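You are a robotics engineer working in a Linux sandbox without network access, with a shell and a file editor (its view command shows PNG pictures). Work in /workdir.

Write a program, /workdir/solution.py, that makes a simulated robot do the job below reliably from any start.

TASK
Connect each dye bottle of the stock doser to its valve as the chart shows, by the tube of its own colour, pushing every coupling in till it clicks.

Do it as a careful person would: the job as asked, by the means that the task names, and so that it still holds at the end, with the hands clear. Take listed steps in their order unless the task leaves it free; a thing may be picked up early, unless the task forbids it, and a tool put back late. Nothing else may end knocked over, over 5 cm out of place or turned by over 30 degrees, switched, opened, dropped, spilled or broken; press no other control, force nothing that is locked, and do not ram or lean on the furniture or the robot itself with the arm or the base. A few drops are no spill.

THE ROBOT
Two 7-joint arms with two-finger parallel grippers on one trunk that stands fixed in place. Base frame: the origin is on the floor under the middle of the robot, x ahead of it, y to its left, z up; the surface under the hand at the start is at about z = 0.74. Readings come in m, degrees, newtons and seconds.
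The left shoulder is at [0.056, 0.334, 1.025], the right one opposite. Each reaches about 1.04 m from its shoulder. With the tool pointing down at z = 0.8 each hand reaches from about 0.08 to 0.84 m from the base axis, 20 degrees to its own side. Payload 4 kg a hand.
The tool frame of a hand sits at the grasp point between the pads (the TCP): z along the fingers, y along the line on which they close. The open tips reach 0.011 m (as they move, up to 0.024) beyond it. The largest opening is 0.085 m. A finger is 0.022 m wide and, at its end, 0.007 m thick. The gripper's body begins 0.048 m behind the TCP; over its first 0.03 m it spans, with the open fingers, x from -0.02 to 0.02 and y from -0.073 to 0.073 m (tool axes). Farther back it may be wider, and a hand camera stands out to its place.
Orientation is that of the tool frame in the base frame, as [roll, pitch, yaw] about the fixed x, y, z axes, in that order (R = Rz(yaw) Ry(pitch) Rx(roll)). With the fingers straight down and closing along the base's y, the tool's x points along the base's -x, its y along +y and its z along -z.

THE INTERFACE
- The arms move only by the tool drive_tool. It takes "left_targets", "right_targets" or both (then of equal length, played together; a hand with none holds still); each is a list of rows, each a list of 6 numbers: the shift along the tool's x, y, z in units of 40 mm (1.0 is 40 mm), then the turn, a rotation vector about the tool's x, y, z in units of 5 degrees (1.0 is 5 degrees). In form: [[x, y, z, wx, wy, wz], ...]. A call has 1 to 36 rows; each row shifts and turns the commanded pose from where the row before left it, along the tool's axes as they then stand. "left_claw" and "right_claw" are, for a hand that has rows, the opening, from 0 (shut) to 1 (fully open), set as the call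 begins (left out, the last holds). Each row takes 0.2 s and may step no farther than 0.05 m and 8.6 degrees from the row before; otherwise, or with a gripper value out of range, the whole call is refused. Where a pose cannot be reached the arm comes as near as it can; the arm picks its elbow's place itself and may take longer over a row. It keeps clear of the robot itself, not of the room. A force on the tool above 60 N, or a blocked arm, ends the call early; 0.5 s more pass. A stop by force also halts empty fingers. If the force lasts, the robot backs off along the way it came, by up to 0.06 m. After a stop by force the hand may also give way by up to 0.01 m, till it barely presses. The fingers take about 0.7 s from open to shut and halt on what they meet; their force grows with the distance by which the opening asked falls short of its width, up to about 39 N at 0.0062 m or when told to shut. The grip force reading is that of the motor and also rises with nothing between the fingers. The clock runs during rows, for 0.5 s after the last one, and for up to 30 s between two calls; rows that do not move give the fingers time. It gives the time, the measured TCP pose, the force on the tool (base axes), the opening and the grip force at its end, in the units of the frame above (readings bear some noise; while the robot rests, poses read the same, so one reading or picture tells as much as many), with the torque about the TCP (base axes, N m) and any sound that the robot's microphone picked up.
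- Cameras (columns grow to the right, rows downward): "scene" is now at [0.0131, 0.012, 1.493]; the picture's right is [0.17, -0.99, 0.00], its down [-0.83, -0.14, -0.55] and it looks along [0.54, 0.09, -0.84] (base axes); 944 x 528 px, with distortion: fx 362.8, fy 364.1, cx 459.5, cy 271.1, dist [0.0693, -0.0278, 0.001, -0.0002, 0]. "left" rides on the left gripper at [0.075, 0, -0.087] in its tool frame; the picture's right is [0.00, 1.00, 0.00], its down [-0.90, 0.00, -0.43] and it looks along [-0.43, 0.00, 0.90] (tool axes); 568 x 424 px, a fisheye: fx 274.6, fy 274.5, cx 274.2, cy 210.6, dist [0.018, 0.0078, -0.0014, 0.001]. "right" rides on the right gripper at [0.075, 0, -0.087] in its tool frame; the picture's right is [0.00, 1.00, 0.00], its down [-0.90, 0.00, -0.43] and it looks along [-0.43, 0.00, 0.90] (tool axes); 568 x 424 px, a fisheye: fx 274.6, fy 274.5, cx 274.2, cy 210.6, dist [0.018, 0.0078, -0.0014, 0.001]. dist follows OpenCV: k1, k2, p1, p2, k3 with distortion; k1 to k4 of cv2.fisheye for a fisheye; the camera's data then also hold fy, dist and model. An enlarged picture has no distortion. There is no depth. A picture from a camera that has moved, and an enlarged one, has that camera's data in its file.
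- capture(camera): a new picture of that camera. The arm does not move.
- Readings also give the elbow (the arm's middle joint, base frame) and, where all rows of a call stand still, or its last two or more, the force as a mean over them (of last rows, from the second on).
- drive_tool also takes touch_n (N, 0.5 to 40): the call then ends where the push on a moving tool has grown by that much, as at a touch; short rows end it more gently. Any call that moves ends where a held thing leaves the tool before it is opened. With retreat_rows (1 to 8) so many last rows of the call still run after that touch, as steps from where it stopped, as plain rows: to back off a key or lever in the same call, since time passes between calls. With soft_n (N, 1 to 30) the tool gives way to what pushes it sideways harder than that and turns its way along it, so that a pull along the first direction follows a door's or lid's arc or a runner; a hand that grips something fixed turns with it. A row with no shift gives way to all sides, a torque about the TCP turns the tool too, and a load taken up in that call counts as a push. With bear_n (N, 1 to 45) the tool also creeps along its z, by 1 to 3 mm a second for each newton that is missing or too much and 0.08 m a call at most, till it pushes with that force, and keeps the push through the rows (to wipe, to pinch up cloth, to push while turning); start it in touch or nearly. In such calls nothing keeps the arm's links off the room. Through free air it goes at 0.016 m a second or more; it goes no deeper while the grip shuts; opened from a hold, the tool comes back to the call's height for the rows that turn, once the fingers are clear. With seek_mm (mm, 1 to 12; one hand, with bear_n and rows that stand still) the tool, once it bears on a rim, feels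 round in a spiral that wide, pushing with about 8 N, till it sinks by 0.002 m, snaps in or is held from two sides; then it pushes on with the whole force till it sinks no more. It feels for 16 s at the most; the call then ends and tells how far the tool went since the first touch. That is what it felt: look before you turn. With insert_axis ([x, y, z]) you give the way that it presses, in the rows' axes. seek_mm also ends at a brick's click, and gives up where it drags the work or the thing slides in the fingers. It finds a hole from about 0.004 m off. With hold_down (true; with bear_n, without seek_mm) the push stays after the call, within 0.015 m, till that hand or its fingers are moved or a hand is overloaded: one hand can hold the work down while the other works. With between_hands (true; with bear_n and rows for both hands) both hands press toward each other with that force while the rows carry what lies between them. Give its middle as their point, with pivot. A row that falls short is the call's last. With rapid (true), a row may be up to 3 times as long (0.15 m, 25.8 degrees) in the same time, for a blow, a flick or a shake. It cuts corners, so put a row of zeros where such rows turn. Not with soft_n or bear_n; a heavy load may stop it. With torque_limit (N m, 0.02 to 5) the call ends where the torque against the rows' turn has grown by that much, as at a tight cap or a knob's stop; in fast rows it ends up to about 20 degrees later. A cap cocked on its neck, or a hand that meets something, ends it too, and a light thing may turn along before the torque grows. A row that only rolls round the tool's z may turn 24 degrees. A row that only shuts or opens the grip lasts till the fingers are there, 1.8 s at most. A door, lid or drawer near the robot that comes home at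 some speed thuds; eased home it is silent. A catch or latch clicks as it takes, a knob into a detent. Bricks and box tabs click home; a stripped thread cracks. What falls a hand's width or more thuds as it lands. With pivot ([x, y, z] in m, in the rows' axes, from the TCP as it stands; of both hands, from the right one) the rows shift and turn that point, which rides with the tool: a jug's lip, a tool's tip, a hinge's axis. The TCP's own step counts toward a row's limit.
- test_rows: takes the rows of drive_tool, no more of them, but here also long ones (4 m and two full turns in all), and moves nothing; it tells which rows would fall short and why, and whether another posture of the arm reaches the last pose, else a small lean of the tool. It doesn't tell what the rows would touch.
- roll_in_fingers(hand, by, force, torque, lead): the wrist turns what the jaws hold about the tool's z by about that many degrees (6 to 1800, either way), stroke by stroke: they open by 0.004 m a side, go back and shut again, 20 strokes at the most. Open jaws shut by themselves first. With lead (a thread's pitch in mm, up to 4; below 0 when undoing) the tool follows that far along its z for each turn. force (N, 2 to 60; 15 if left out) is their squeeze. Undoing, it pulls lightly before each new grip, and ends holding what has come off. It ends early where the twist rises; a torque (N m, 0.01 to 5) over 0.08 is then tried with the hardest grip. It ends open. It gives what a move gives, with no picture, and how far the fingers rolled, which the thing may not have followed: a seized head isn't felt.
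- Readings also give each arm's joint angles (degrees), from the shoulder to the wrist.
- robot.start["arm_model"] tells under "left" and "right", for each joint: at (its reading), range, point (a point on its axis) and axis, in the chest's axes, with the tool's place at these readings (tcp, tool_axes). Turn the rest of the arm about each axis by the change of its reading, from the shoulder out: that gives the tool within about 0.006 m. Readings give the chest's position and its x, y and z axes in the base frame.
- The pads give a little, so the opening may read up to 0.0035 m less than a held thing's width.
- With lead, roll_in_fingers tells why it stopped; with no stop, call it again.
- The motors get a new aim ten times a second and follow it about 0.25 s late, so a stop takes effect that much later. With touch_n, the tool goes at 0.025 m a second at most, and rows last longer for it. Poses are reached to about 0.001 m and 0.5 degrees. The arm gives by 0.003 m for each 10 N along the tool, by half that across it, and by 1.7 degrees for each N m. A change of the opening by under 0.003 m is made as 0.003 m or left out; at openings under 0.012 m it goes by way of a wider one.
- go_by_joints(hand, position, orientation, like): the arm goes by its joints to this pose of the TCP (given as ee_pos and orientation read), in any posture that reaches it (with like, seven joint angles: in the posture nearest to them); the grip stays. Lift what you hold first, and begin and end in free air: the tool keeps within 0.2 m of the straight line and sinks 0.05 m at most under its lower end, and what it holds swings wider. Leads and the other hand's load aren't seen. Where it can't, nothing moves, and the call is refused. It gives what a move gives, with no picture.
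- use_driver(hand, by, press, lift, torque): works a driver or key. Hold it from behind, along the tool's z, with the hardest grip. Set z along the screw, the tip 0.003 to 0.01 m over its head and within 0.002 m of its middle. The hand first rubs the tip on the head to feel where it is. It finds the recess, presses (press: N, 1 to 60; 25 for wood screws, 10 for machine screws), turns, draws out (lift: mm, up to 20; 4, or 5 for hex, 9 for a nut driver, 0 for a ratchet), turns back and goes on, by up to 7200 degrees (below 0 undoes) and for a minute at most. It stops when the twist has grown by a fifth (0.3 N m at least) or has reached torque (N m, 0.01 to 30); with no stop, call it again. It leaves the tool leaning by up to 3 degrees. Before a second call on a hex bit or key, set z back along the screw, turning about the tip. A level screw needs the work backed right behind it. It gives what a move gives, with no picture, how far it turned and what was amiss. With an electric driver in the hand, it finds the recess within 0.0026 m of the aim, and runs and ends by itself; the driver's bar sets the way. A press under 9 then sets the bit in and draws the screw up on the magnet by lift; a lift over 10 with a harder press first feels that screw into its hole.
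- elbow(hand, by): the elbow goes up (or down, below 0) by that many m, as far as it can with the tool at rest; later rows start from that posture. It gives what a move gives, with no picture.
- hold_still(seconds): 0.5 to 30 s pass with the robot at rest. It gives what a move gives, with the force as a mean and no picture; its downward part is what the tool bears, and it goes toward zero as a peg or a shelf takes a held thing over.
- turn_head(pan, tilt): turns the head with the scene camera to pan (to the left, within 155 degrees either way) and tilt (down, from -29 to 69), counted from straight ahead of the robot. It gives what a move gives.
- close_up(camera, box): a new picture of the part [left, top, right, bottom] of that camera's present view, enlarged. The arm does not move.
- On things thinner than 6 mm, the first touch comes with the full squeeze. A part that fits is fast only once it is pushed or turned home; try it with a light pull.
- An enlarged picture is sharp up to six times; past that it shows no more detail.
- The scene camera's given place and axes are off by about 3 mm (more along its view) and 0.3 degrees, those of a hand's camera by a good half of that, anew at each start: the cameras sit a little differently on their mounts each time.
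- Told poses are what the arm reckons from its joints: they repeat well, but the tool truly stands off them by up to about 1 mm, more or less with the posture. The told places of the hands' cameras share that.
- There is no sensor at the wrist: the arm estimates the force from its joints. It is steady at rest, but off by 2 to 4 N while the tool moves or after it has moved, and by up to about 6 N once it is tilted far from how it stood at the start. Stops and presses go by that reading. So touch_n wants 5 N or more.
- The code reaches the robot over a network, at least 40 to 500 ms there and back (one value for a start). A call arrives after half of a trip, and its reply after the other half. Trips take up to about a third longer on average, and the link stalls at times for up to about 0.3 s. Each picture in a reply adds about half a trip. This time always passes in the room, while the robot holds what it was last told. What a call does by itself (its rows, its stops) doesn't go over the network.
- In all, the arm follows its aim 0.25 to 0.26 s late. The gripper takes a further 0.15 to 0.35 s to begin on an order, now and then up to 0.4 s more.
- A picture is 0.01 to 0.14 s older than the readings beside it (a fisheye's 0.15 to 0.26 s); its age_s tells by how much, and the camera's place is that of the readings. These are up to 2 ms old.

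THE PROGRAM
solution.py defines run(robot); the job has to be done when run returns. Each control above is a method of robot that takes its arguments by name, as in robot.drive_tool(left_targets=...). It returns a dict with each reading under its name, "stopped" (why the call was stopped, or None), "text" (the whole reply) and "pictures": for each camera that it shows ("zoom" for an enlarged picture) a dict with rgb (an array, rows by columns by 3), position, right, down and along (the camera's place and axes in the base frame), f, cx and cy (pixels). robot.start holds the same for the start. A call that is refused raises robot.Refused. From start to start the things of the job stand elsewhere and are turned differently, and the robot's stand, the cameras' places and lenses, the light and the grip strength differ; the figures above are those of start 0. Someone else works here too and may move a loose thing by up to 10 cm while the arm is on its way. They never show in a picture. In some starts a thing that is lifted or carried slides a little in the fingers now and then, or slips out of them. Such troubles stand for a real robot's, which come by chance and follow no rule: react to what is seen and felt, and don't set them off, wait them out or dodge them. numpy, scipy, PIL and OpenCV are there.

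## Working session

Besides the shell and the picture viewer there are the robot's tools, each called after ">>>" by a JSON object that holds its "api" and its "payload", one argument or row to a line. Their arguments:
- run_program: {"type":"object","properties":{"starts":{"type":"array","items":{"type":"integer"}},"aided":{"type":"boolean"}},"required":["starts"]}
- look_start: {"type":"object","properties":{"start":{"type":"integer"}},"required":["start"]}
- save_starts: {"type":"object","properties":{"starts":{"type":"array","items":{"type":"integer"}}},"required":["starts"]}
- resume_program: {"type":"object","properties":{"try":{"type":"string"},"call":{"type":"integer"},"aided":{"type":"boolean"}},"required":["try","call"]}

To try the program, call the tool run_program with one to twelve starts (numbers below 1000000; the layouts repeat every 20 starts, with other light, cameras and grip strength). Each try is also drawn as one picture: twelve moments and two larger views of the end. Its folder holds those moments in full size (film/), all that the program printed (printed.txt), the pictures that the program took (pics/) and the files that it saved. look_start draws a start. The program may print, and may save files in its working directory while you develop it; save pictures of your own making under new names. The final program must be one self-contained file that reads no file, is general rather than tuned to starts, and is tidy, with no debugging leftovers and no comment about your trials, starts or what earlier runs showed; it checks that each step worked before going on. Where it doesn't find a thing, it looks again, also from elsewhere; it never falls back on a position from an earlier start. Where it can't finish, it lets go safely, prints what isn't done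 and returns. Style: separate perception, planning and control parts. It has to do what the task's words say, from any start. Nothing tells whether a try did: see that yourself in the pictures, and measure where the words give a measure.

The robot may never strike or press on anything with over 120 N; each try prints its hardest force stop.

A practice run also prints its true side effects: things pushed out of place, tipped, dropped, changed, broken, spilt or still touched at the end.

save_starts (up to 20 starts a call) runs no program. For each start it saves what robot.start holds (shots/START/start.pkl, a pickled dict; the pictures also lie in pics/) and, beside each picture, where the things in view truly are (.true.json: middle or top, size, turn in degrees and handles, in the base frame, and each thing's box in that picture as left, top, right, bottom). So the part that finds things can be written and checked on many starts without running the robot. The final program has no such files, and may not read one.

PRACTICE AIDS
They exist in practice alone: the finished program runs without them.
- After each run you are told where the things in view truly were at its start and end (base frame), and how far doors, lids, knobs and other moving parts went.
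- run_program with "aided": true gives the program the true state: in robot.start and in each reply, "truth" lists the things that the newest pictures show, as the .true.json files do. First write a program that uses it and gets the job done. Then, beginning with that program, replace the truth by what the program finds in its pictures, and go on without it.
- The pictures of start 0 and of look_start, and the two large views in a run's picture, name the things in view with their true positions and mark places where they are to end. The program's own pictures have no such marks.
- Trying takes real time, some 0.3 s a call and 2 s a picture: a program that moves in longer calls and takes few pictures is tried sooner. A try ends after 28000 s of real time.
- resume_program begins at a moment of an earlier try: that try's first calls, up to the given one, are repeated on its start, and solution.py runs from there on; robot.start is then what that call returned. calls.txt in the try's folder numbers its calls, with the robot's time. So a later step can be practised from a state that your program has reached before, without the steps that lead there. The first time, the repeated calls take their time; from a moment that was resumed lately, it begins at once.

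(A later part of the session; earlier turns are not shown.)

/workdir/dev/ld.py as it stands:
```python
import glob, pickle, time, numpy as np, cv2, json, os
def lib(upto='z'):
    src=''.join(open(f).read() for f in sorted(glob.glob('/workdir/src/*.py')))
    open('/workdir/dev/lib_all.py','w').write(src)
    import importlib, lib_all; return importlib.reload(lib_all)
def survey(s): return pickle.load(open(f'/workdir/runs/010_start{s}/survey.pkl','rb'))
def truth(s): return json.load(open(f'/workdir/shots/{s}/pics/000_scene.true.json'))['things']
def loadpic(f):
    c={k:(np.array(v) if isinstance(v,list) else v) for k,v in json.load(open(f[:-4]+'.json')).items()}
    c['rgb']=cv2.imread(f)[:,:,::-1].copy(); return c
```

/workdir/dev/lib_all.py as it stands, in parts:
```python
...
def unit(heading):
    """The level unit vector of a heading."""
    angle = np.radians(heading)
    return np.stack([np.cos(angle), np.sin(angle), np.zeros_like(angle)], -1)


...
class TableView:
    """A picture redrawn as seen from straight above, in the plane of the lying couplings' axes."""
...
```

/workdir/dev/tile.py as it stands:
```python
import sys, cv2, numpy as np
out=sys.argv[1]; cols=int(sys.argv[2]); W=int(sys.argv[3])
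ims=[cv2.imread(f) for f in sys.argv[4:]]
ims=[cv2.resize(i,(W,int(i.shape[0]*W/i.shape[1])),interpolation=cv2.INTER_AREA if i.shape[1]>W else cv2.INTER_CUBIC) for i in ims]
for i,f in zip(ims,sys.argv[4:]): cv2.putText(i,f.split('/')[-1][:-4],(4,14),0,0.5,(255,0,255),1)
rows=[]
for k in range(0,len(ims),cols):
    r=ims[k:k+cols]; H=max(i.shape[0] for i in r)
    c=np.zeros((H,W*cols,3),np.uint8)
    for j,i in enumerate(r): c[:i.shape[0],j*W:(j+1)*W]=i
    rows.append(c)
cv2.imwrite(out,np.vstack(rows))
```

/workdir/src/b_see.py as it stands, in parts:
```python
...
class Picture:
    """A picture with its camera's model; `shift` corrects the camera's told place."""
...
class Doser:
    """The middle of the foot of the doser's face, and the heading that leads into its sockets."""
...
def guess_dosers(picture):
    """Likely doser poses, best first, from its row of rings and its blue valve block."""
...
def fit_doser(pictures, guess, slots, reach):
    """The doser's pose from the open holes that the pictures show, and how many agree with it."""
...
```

```bash
cd /workdir && cat solution.py && cd dev && python t_coup.py
```

```text
import numpy as np, cv2, pickle, time
from scipy.spatial.transform import Rotation as Rot, Slerp

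def pose(r, hand):
    return np.array(r[hand+'_ee_pos'],float), Rot.from_euler('xyz', r[hand+'_orientation'], degrees=True).as_matrix()

def rows_between(p0,R0,p1,R1,step=0.04,turn=7.0):
    rv=Rot.from_matrix(R0.T@R1).as_rotvec()
    n=max(1,int(np.ceil(max(np.linalg.norm(p1-p0)/step, np.degrees(np.linalg.norm(rv))/turn))))
    rows=[]
    for i in range(n):
        R=R0@Rot.from_rotvec(rv*i/n).as_matrix()
        rows.append(list(R.T@(p1-p0)/n/0.04)+list(np.degrees(rv/n)/5))
    return [[float(v) for v in r] for r in rows]

def toolR(yaw,lean=0.0):
    """fingers down, camera side (tool x) toward -heading; lean>0 tips the fingers toward heading"""
    base=np.array([[-1,0,0],[0,1,0],[0,0,-1.]])
    return Rot.from_euler('z',yaw,degrees=True).as_matrix()@Rot.from_euler('y',-lean,degrees=True).as_matrix()@base

class Bot:
    def __init__(s,robot):
        s.r=robot; s.last=robot.start; s.n=0
    def pose(s,h): return pose(s.last,h)
    def move(s,h,p,R=None,claw=None,step=0.04,turn=7.0,**kw):
        p0,R0=s.pose(h)
        if R is None: R=R0
        rows=rows_between(p0,R0,np.array(p,float),R,step,turn)
        for i in range(0,len(rows),36):
            a={h+'_targets':rows[i:i+36]}
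            if claw is not None: a[h+'_claw']=claw
            s.last=s.r.drive_tool(**a,**kw)
            if s.last['stopped']: print('stopped',s.last['stopped']); break
        return s.last
    def grip(s,h,claw,n=1):
        s.last=s.r.drive_tool(**{h+'_targets':[[0]*6]*n,h+'_claw':claw})
        return s.last
    def save(s,name,o):
        pickle.dump(o,open(name+'.pkl','wb'))
def project(c,P):
    P=np.atleast_2d(np.array(P,float))-c['position']
    q=np.stack([P@c['right'],P@c['down'],P@c['along']],1)
    K=np.array([[c['f'],0,c['cx']],[0,c.get('fy',c['f']),c['cy']],[0,0,1]])
    d=np.array(c.get('dist',[0]*5),float)
    if c.get('model')=='fisheye':
        return cv2.fisheye.projectPoints(q[None],np.zeros(3),np.zeros(3),K,d)[0][0]
    return cv2.projectPoints(q,np.zeros(3),np.zeros(3),K,d)[0][:,0]
def zoom_at(robot,cam,P,half):
    u,v=project(cam,P)[0]
    return [max(0,int(u-half)),max(0,int(v-half)),min(568,int(u+half)),min(424,int(v+half))]
CAMI=dict(f=274.6,fy=274.5,cx=274.2,cy=210.6,dist=[0.018,0.0078,-0.0014,0.001],model='fisheye')
def handcam(p,R):
    c=dict(CAMI); c['position']=p+R@[0.075,0,-0.087]; c['right']=R@[0,1,0]; c['down']=R@[-0.903,0,-0.43]; c['along']=R@[-0.43,0,0.903]; return c
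def brief(r,h,tag=''):
    ex=[l for l in r['text'].split('\n') if not l.startswith(('left','right','chest','head','time'))]
    print(tag,r['time_s'],r[h+'_ee_pos'],r[h+'_orientation'],'F',r[h+'_contact_force'],'M',r[h+'_moment'],'w',r[h+'_width'],r[h+'_grip_force'],r['stopped'],ex)

def boxof(c,P):
    uv=project(c,P); H,W=c['rgb'].shape[:2]
    return [int(max(0,uv[:,0].min())),int(max(0,uv[:,1].min())),int(min(W,uv[:,0].max())),int(min(H,uv[:,1].max()))]
def run(robot):
    b=Bot(robot); Z=np.array([0,0,1.]); out={}
    a={}
    rl=rows_between(*b.pose('left'),np.array([0.36,0.44,0.95]),toolR(20,0)); rr=rows_between(*b.pose('right'),np.array([0.36,-0.48,0.95]),toolR(-20,0))
    n=max(len(rl),len(rr)); rl+=[[0]*6]*(n-len(rl)); rr+=[[0]*6]*(n-len(rr))
    b.last=robot.drive_tool(left_targets=rl,right_targets=rr)
    b.last=robot.turn_head(pan=-4,tilt=54)
    r=robot.capture(camera='scene'); c=out['scene']=r['pictures']['scene']; out['truth']=r['truth']; out['last']={k:v for k,v in b.last.items() if k!='pictures'}
    r=robot.close_up(camera='scene',box=boxof(c,[[0.17,0.35,0.74],[0.17,-0.45,0.74],[0.85,0.35,0.74],[0.85,-0.45,0.74],[0.95,0,1.02]])); out['wide']=r['pictures']['zoom']
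    D=([t for t in out['truth']+robot.start['truth'] if t['name']=='stock doser']+[dict(centre=[0.68,-0.17],yaw=-90)])[0]; a=np.radians(D['yaw']+90); n=np.array([np.cos(a),np.sin(a),0]); l=np.array([-n[1],n[0],0]); F=np.r_[D['centre'][:2],0.74]-0.06*n
    r=robot.close_up(camera='scene',box=boxof(c,[F+l*s-n*d+Z*z for s in(-0.3,0.3) for d,z in((0,0.06),(0.38,0))])); out['table']=r['pictures']['zoom']
    r=robot.close_up(camera='scene',box=boxof(c,[F+l*s-n*d+Z*z for s in(-0.27,0.27) for d,z in((0,0.0),(-0.26,0.26))])); out['chart']=r['pictures']['zoom']
    b.move('left',[0.36,0.1,0.93],toolR(0,0)); b.move('right',[0.45,-0.35,0.9],toolR(0,0)); robot.hold_still(seconds=0.5)
    for h in('left','right'): out[h]=robot.capture(camera=h)['pictures'][h]
    print(out['wide']['rgb'].shape,out['wide']['f'],out['table']['rgb'].shape,out['table']['f'])
    b.save('survey',out)
0 8 8 ['red 1.51 3 L545', 'red 1.48 2 L545', 'yel 1.37 2 L165', 'yel 1.42 2 L545', 'blu 1.44 1 L550', 'blu 1.46 2 L550', 'bla 1.19 2 L565', 'bla 1.21 2 L565'] 1.3
1 8 8 ['red 1.50 2 L540', 'red 1.50 1 L540', 'yel 1.47 2 L540', 'yel 1.44 2 L540', 'blu 1.36 2 L85', 'blu 1.38 2 L240', 'bla 1.35 2 L560', 'bla 1.29 2 L555'] 1.2
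2 7 7 ['red 1.46 4 L600', 'red 1.44 4 L550', 'yel 1.39 4 L545', 'yel 1.36 4 L545', 'blu 1.46 4 L535', 'blu 1.45 5 L535', 'bla 0.94 385 L600', 'bla 0.95 403 L600'] 1.3
3 8 8 ['red 1.49 3 L540', 'red 1.49 3 L540', 'yel 1.39 2 L600', 'yel 1.33 2 L535', 'blu 1.31 2 L545', 'blu 1.29 3 L560', 'bla 1.10 1 L555', 'bla 1.15 2 L545'] 1.1
4 8 8 ['red 1.44 2 L600', 'red 1.48 2 L545', 'yel 1.43 1 L540', 'yel 1.40 1 L540', 'blu 1.43 1 L555', 'blu 1.46 1 L550', 'bla 1.15 1 L65'] 0.9
5 8 8 ['red 1.50 2 L540', 'red 1.50 2 L540', 'yel 1.47 2 L535', 'yel 1.42 2 L535', 'blu 1.51 3 L540', 'blu 1.49 2 L540', 'bla 1.32 1 L545', 'bla 1.31 2 L540'] 1.1
6 8 8 ['red 1.48 1 L540', 'red 1.51 2 L540', 'yel 1.47 0 L545', 'yel 1.47 1 L545', 'blu 1.48 1 L540', 'blu 1.45 1 L540', 'bla 1.18 1 L200', 'bla 1.15 1 L565'] 1.1
7 8 8 ['red 1.48 1 L540', 'red 1.48 1 L540', 'yel 1.46 2 L545', 'yel 1.40 2 L540', 'blu 1.49 0 L540', 'blu 1.48 1 L540', 'bla 1.07 1 L545', 'bla 1.08 3 L545'] 1.3
8 8 8 ['red 1.42 1 L540', 'red 1.39 3 L540', 'yel 1.48 1 L540', 'yel 1.48 2 L540', 'blu 1.25 3 L540', 'blu 1.20 2 L545', 'bla 1.24 2 L535', 'bla 1.27 2 L535'] 1.2
9 8 8 ['red 1.47 1 L545', 'red 1.46 2 L540', 'yel 1.40 2 L545', 'yel 1.38 2 L265', 'blu 1.46 3 L545', 'blu 1.45 1 L540', 'bla 1.15 1 L185', 'bla 1.11 0 L170'] 1.2[ WARN:0@19.031] global loadsave.cpp:1063 imwrite_ Unsupported depth image for selected encoder is fallbacked to CV_8U.
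```

View /workdir/start0/pics/000_scene.png

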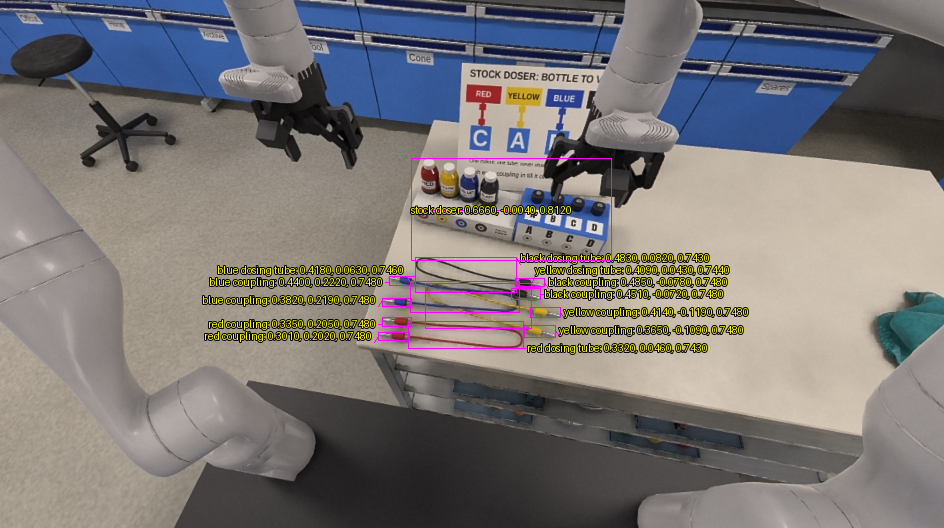

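View /workdir/view/t.png

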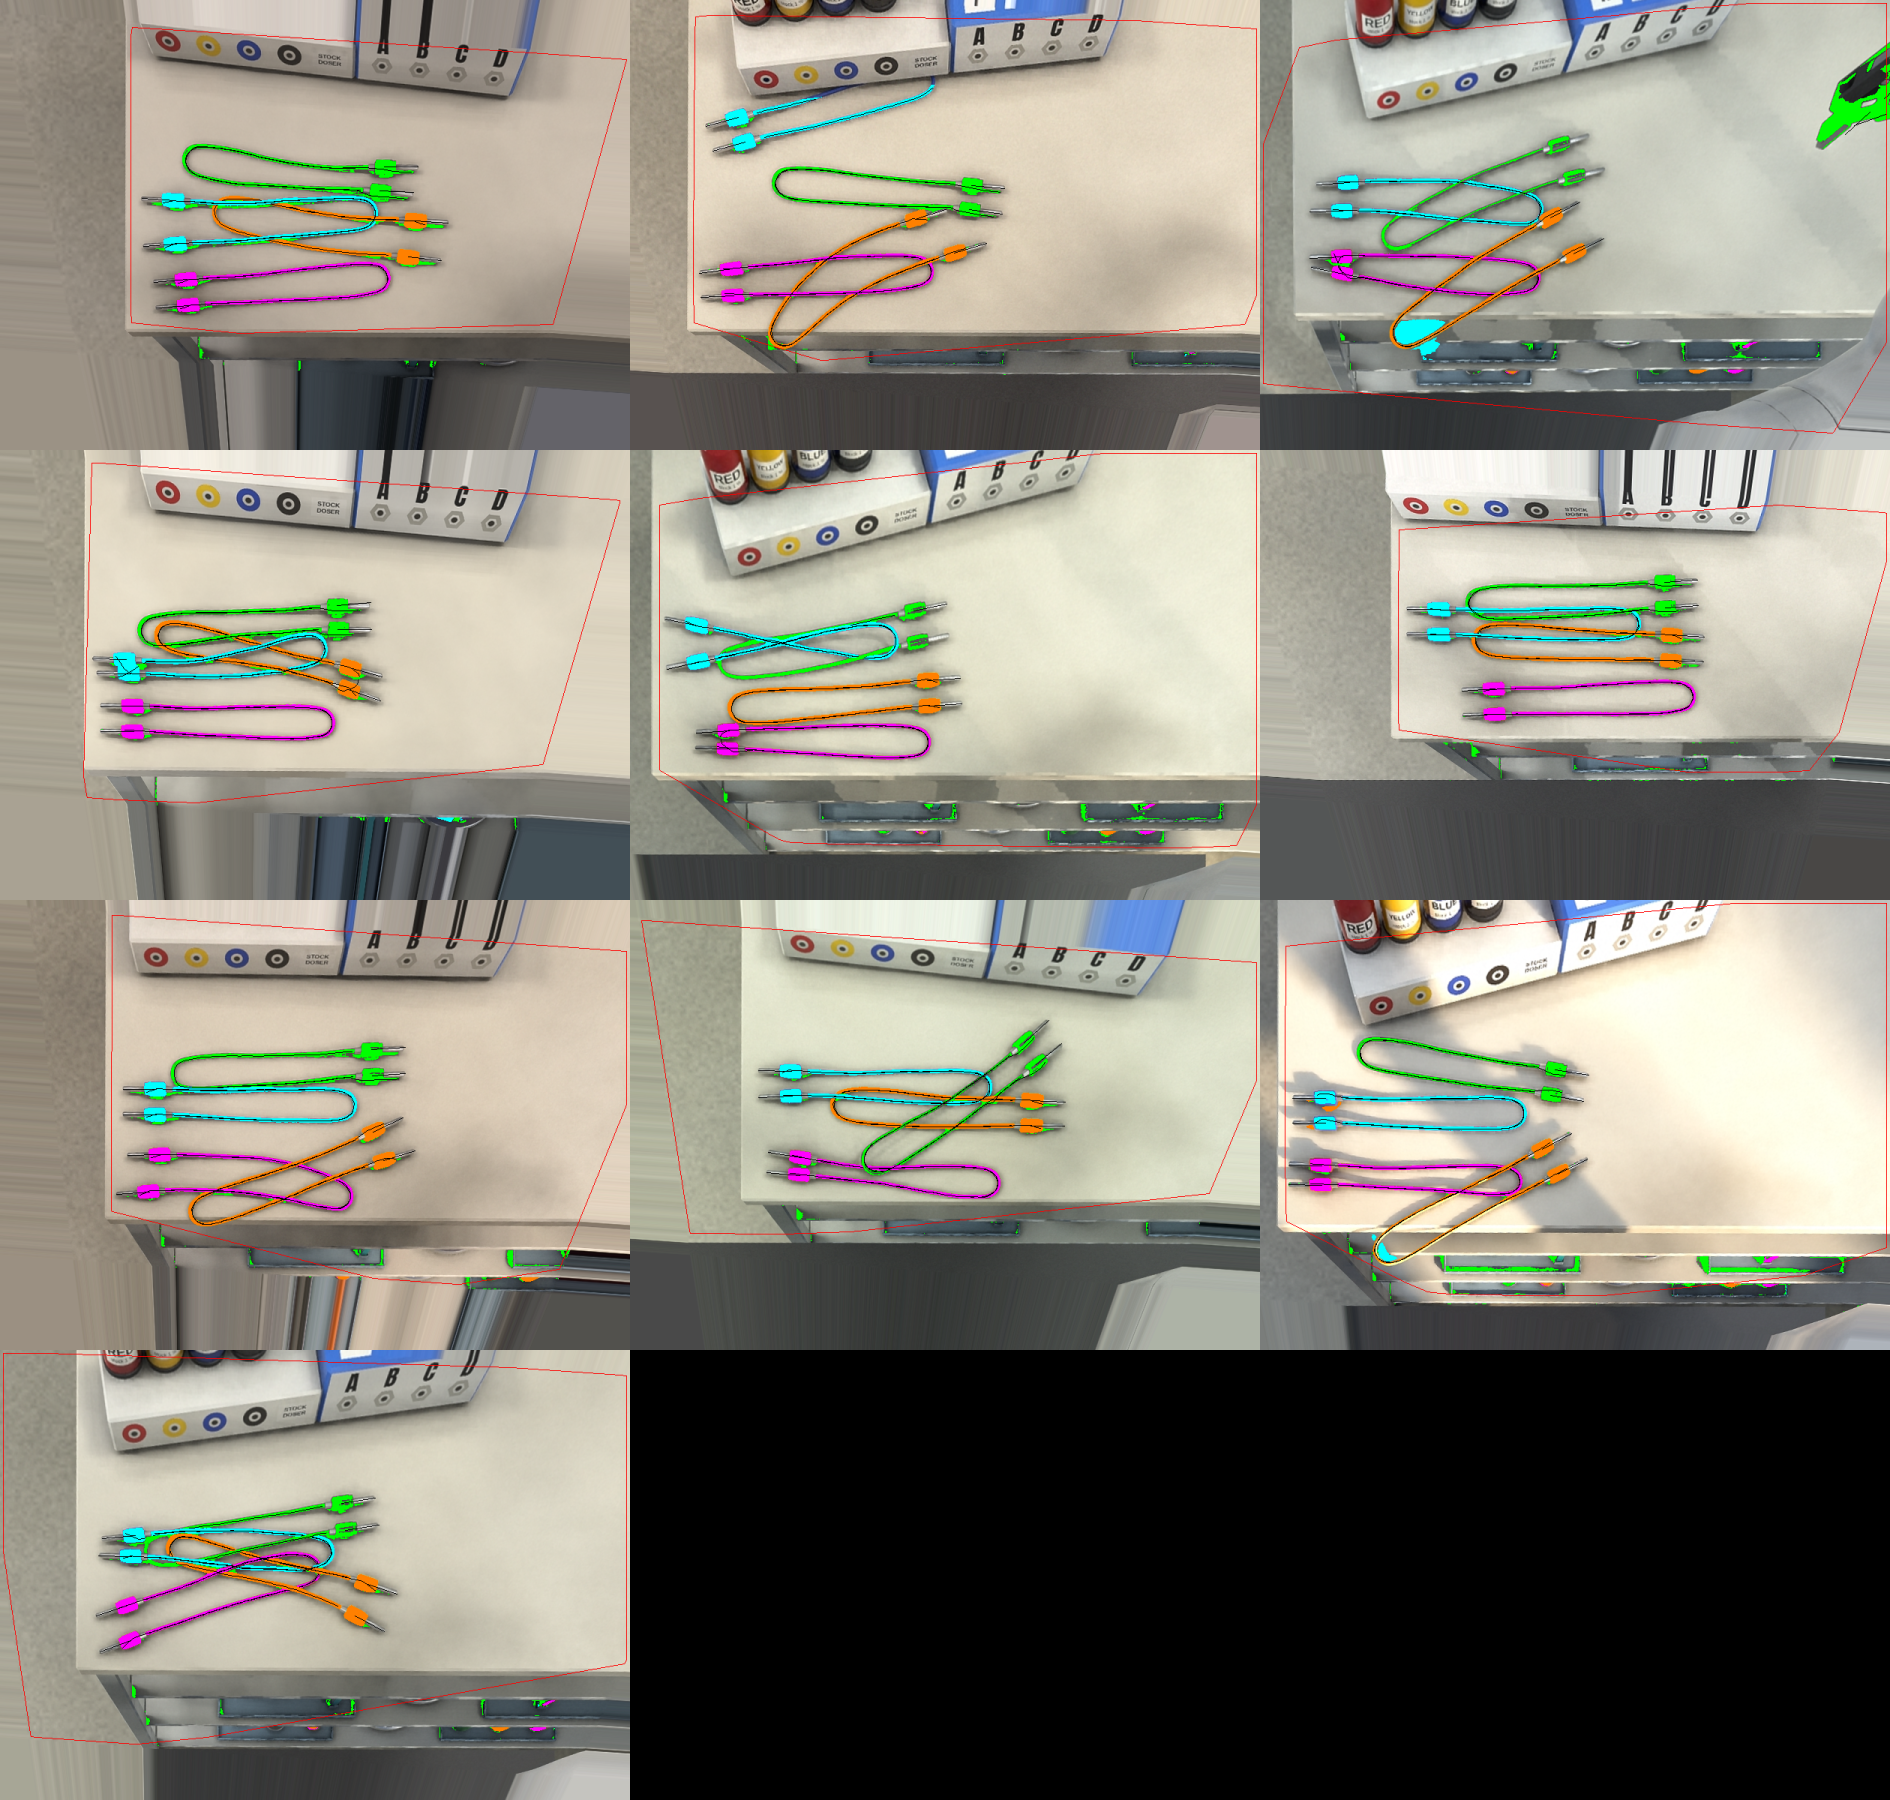

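```bash
cd /workdir && ls runs/005_start0/pics runs/006_start0/pics runs/006_start0 && cat runs/006_start0/printed.txt | head -40 && python dev/tile.py view/t.png 4 460 $(ls runs/005_start0/pics/*.png | tail -n 8) $(ls runs/006_start0/pics/*.png | tail -n 4)
```

```text
runs/005_start0/pics:
000_left.json
000_left.png
000_right.json
000_right.png
000_scene.json
000_scene.png
004_right.json
004_right.png
005_zoom.json
005_zoom.png
012_right.json
012_right.png
013_zoom.json
013_zoom.png
015_zoom.json
015_zoom.png
018_right.json
018_right.png
020_right.json
020_right.png
021_zoom.json
021_zoom.png
022_scene.json
022_scene.png

runs/006_start0:
calls.txt
film
film.png
pics
printed.txt
solution.py

runs/006_start0/pics:
023_scene.json
023_scene.png
027_zoom.json
027_zoom.png
035_zoom.json
035_zoom.png
037_zoom.json
037_zoom.png
push 20.4 [0.5377, -0.104, 0.7939] [-180.0, 11.9, 174.7] F [-0.1, 2.1, -0.2] M [-0.39, -0.1, -0.04] w 0.0168 38.6 None []
push 21.4 [0.5431, -0.1045, 0.7936] [-180.0, 11.9, 174.8] F [-0.6, 2.8, 0.0] M [-0.45, -0.12, -0.02] w 0.0168 38.5 None []
push 22.2 [0.5469, -0.1051, 0.7916] [-179.9, 11.4, 174.7] F [-0.7, 4.5, -5.1] M [-0.64, 0.89, -0.07] w 0.0168 39.0 None []
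push 23.4 [0.5522, -0.1056, 0.792] [-179.9, 11.5, 174.6] F [-2.0, 2.6, -3.2] M [-0.66, 0.08, -0.19] w 0.0168 38.8 None []
push 24.2 [0.5537, -0.1057, 0.7921] [-179.8, 11.1, 174.8] F [-7.6, 2.7, -1.0] M [-0.62, 0.26, -0.21] w 0.0168 38.7 None []
push 25.1 [0.5592, -0.1063, 0.7915] [-179.7, 11.5, 174.8] F [-6.4, 2.3, -3.5] M [-0.7, 0.19, -0.23] w 0.0168 38.8 None []
push 25.9 [0.5601, -0.1064, 0.7916] [-179.7, 11.1, 174.8] F [-15.0, 2.3, 0.5] M [-0.68, 0.08, -0.27] w 0.0168 39.2 None []
push 26.8 [0.5604, -0.1063, 0.7918] [-179.4, 10.7, 174.8] F [-23.9, 1.0, 3.5] M [-0.66, 0.13, -0.33] w 0.0168 38.5 None []
push 27.7 [0.5725, -0.1076, 0.791] [-179.8, 10.8, 174.8] F [-10.0, 2.3, -4.5] M [-0.45, 0.12, -0.05] w 0.0168 38.5 None ['heard: snap']
bear 29.6 [0.5736, -0.1075, 0.7911] [-179.5, 10.3, 174.9] F [-25.5, 0.3, 1.9] M [-0.45, 0.17, -0.18] w 0.0168 39.0 None []
[{'name': 'black coupling', 'centre': [0.59, -0.109, 0.773], 'size': [0.017, 0.017, 0.066], 'yaw': 130.0, 'tilt': 90, 'foot_top_z': [0.764, 0.782]}, {'name': 'black coupling', 'centre': [0.459, -0.146, 0.749], 'size': [0.017, 0.017, 0.066], 'yaw': 1.0, 'tilt': 90, 'foot_top_z': [0.74, 0.757]}, {'name': 'stock doser', 'centre': [0.666, -0.004, 0.812], 'size': [0.48, 0.12, 0.144], 'yaw': -96.0, 'tilt': 0, 'foot_top_z': [0.74, 0.884]}]
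```

View /workdir/view/t.png

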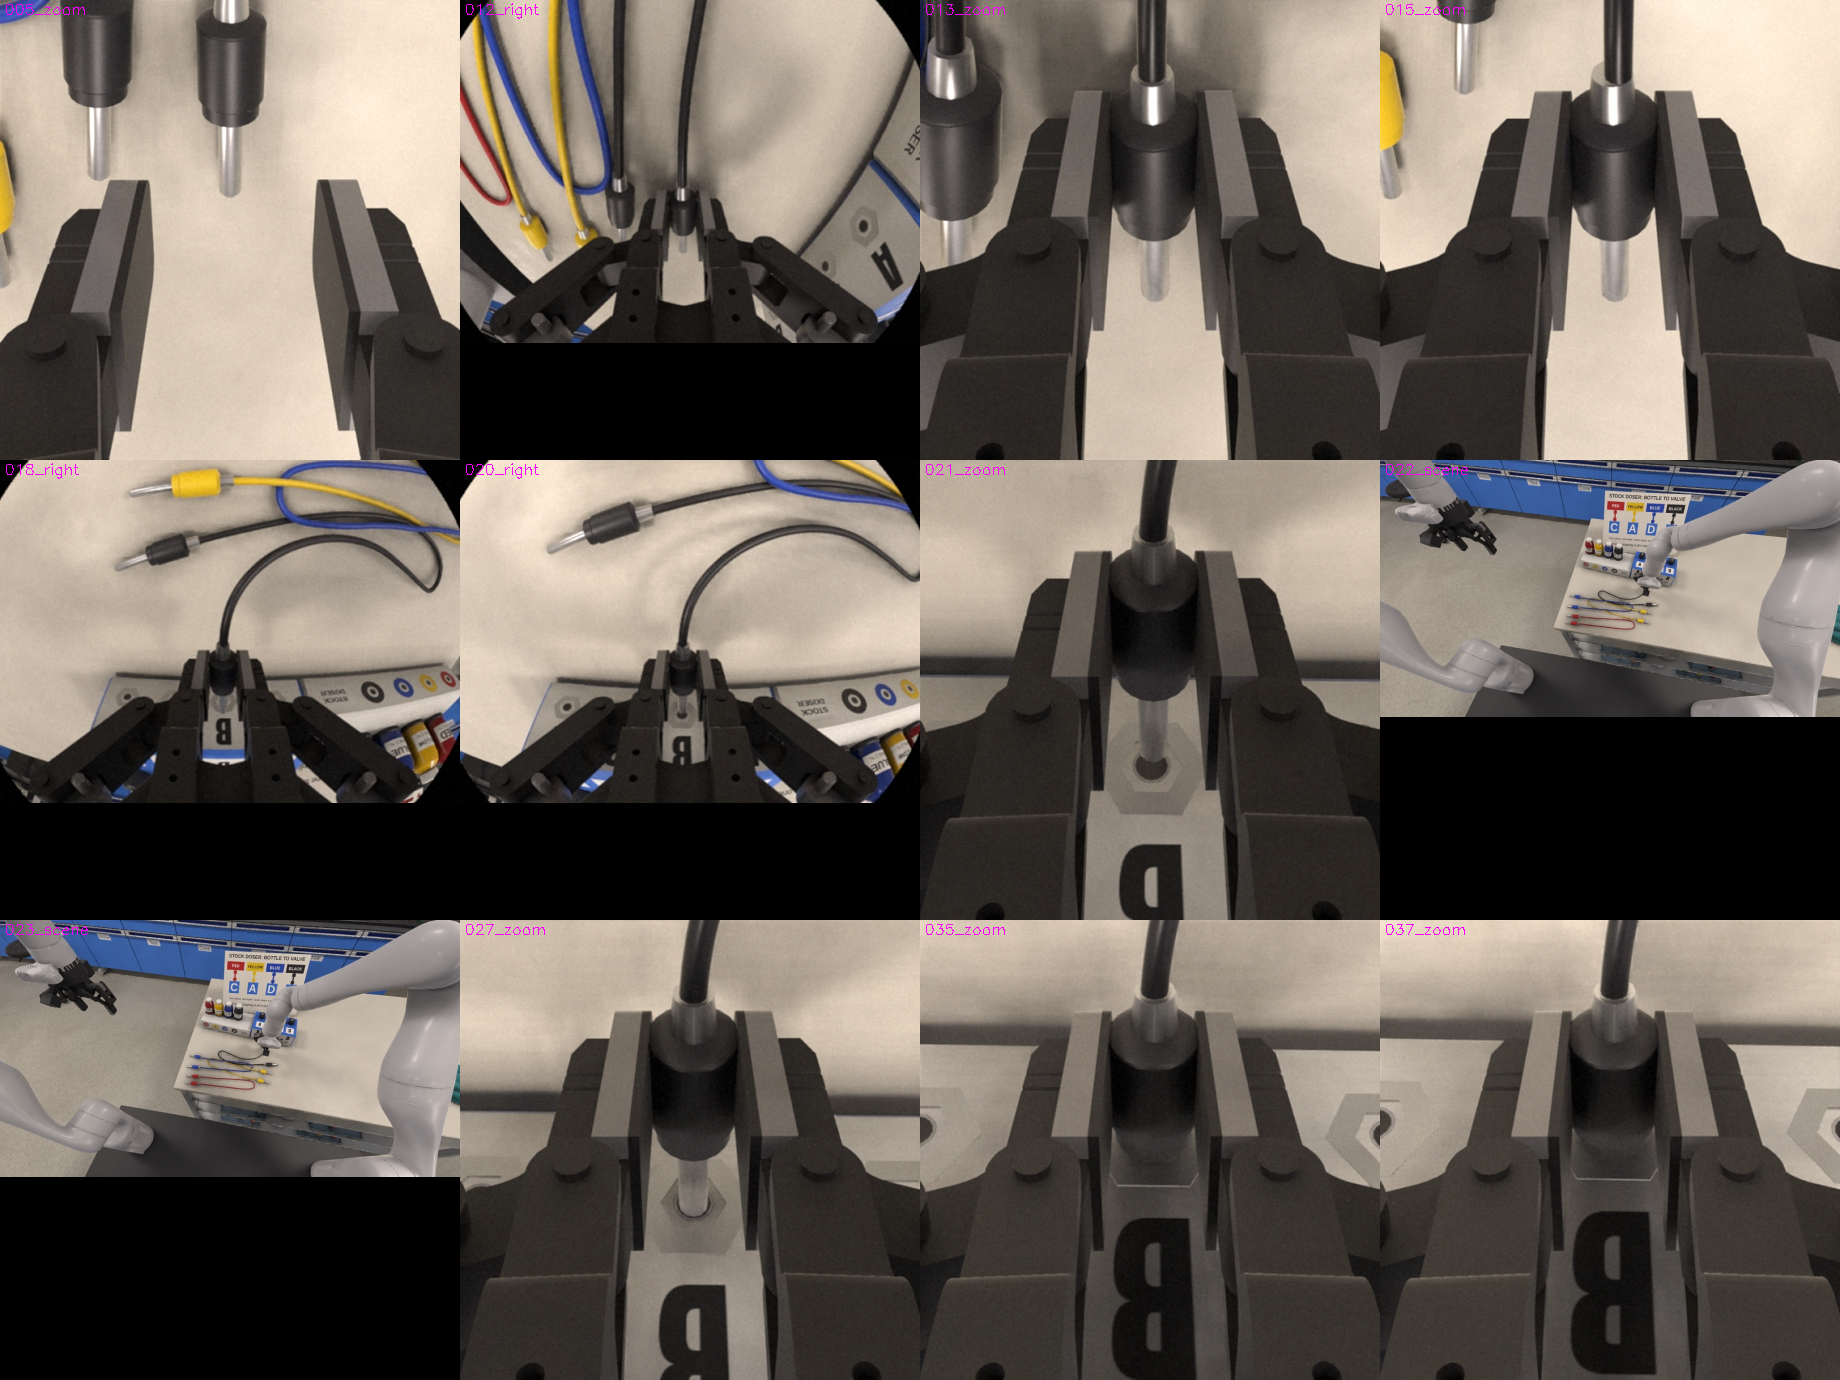

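```bash
cd /workdir/dev && cat > t_black.py <<'EOF'
from ld import *; L=lib(); rows=[]
for s in range(10):
    o=survey(s)
    g=L.guess_dosers(L.Picture(o['scene']))
    D=[x for x in truth(s) if x['name']=='stock doser'][0]; hd=D['yaw']+90; F=np.array(D['centre'][:2])-0.06*L.unit(hd)[:2]
    d,n=L.fit_doser([L.Picture(o['chart'])],g[0],L.SLOTS,0.012)
    p=L.Picture(o['table'],np.r_[F-[d.x,d.y],0]); d=L.Doser(*F,d.heading)
    T=np.mean([x['centre'] for x in truth(s) if x['name']=='black coupling'],0)
    V=L.TableView(p,d,T+[-0.015,0.02,0],np.array([0.06,0.06]),0.001)
    a=cv2.resize(V.rgb[::-1,::-1,::-1],(360,360),interpolation=cv2.INTER_CUBIC)
    m=V.ratio.max(-1)[::-1,::-1]; q=cv2.applyColorMap(np.uint8(np.clip(np.floor(m*10)/10,0,1)*255),cv2.COLORMAP_JET)
    rows.append(np.vstack([np.uint8(np.clip(a,0,255)),cv2.resize(q,(360,360),interpolation=0)]))
cv2.imwrite('../view/t.png',np.vstack([np.hstack(rows[:5]),np.hstack(rows[5:])]))
EOF
python t_black.py
```

```text
(no output)
```

View /workdir/view/t.png

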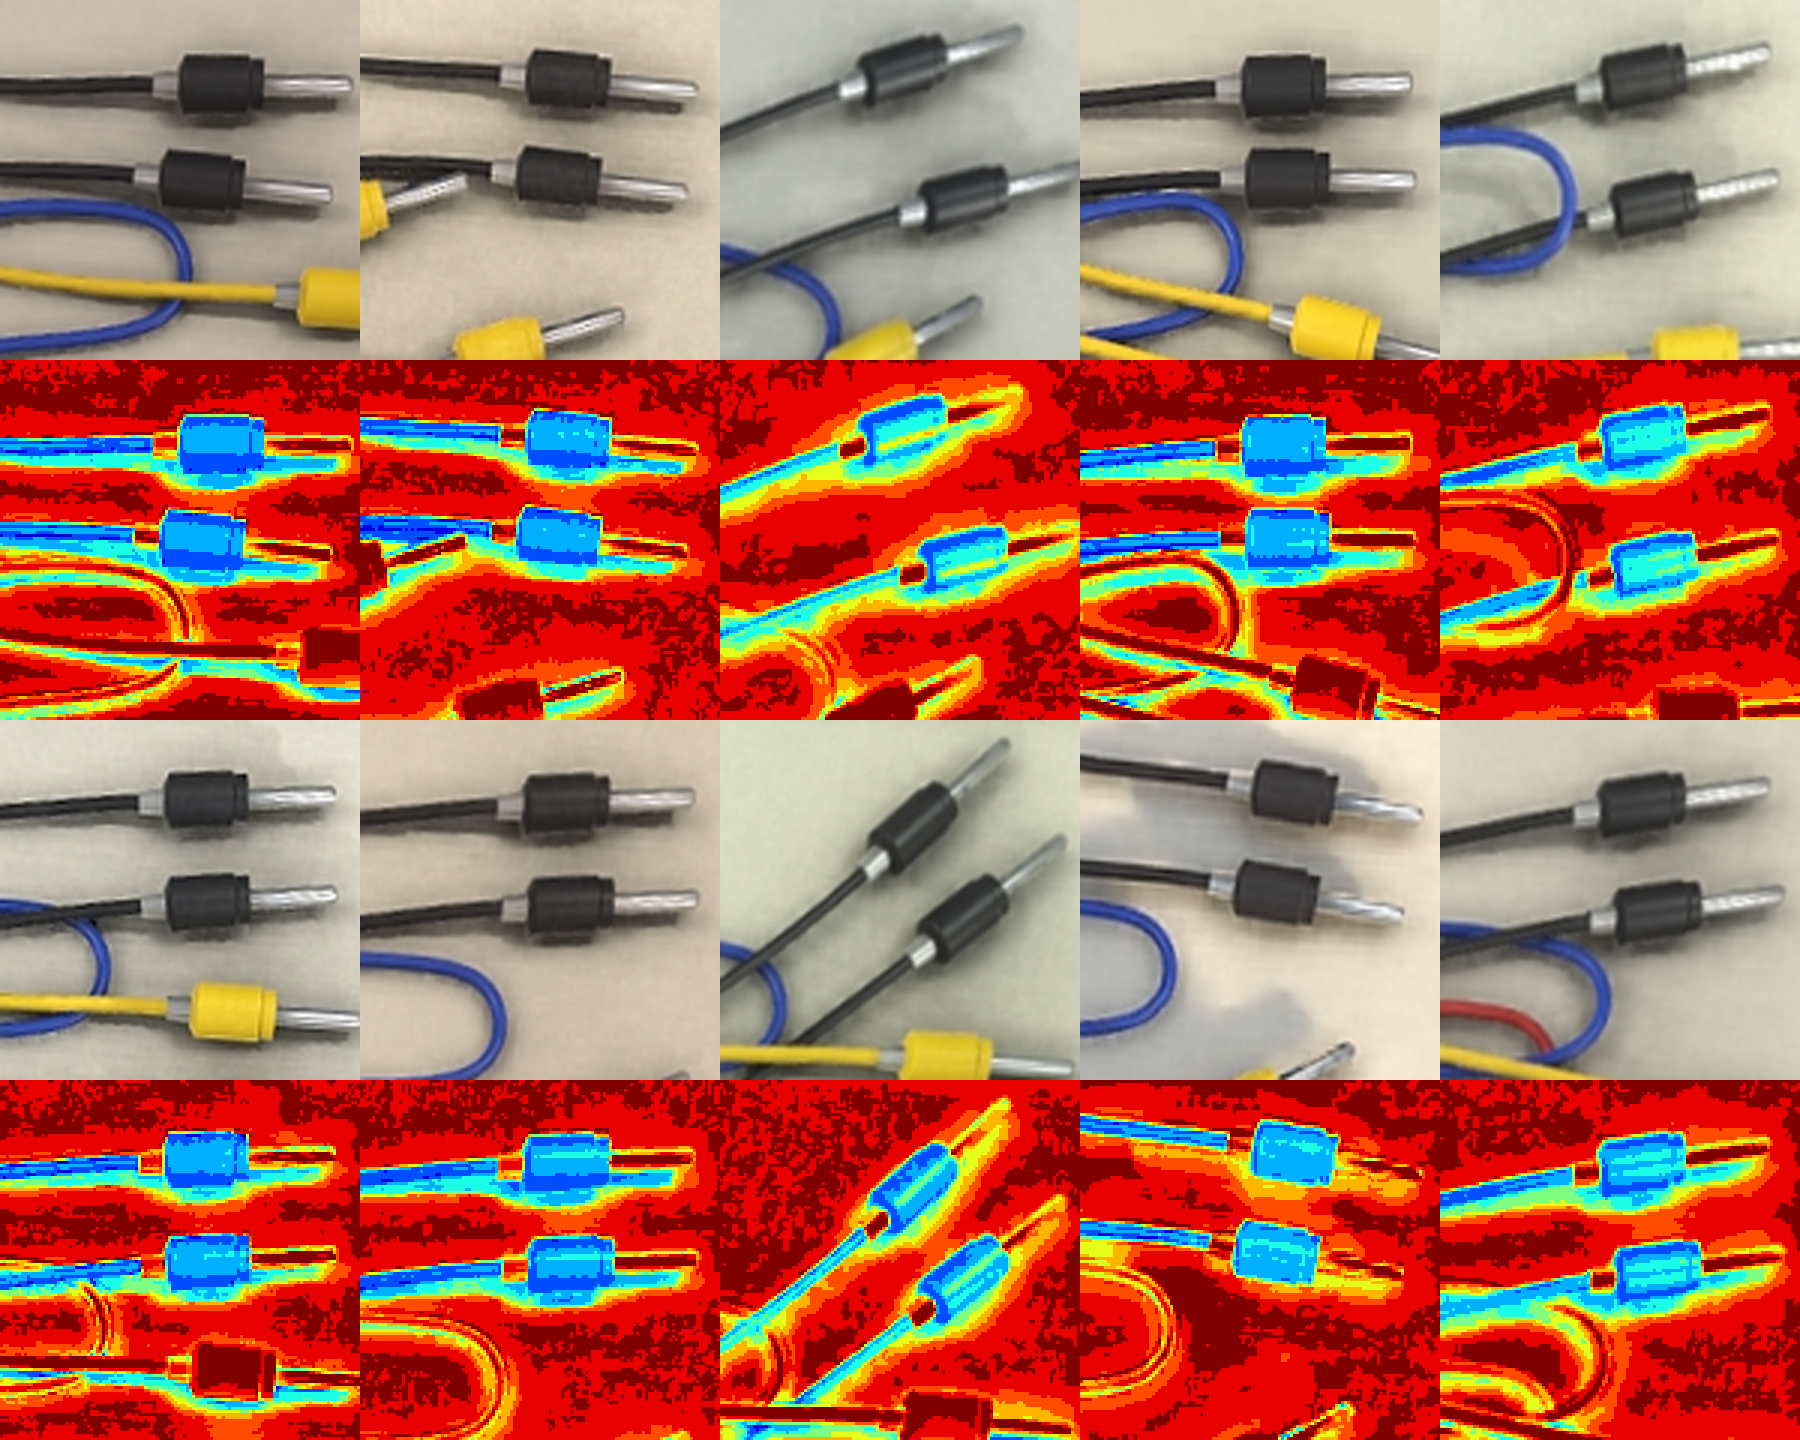

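```bash
cd /workdir/dev && sed -i 's|m=V.ratio.max(-1)\[::-1,::-1\]; q=.*|r=cv2.GaussianBlur(V.ratio,(0,0),0.7); m=((r[...,2]-r[...,0])/r.mean(-1))[::-1,::-1]; q=cv2.applyColorMap(np.uint8(np.clip(np.floor(m*20)/20/0.5+0.5,0,1)*255),cv2.COLORMAP_JET)|' t_black.py && python t_black.py
```

```text
(no output)
```

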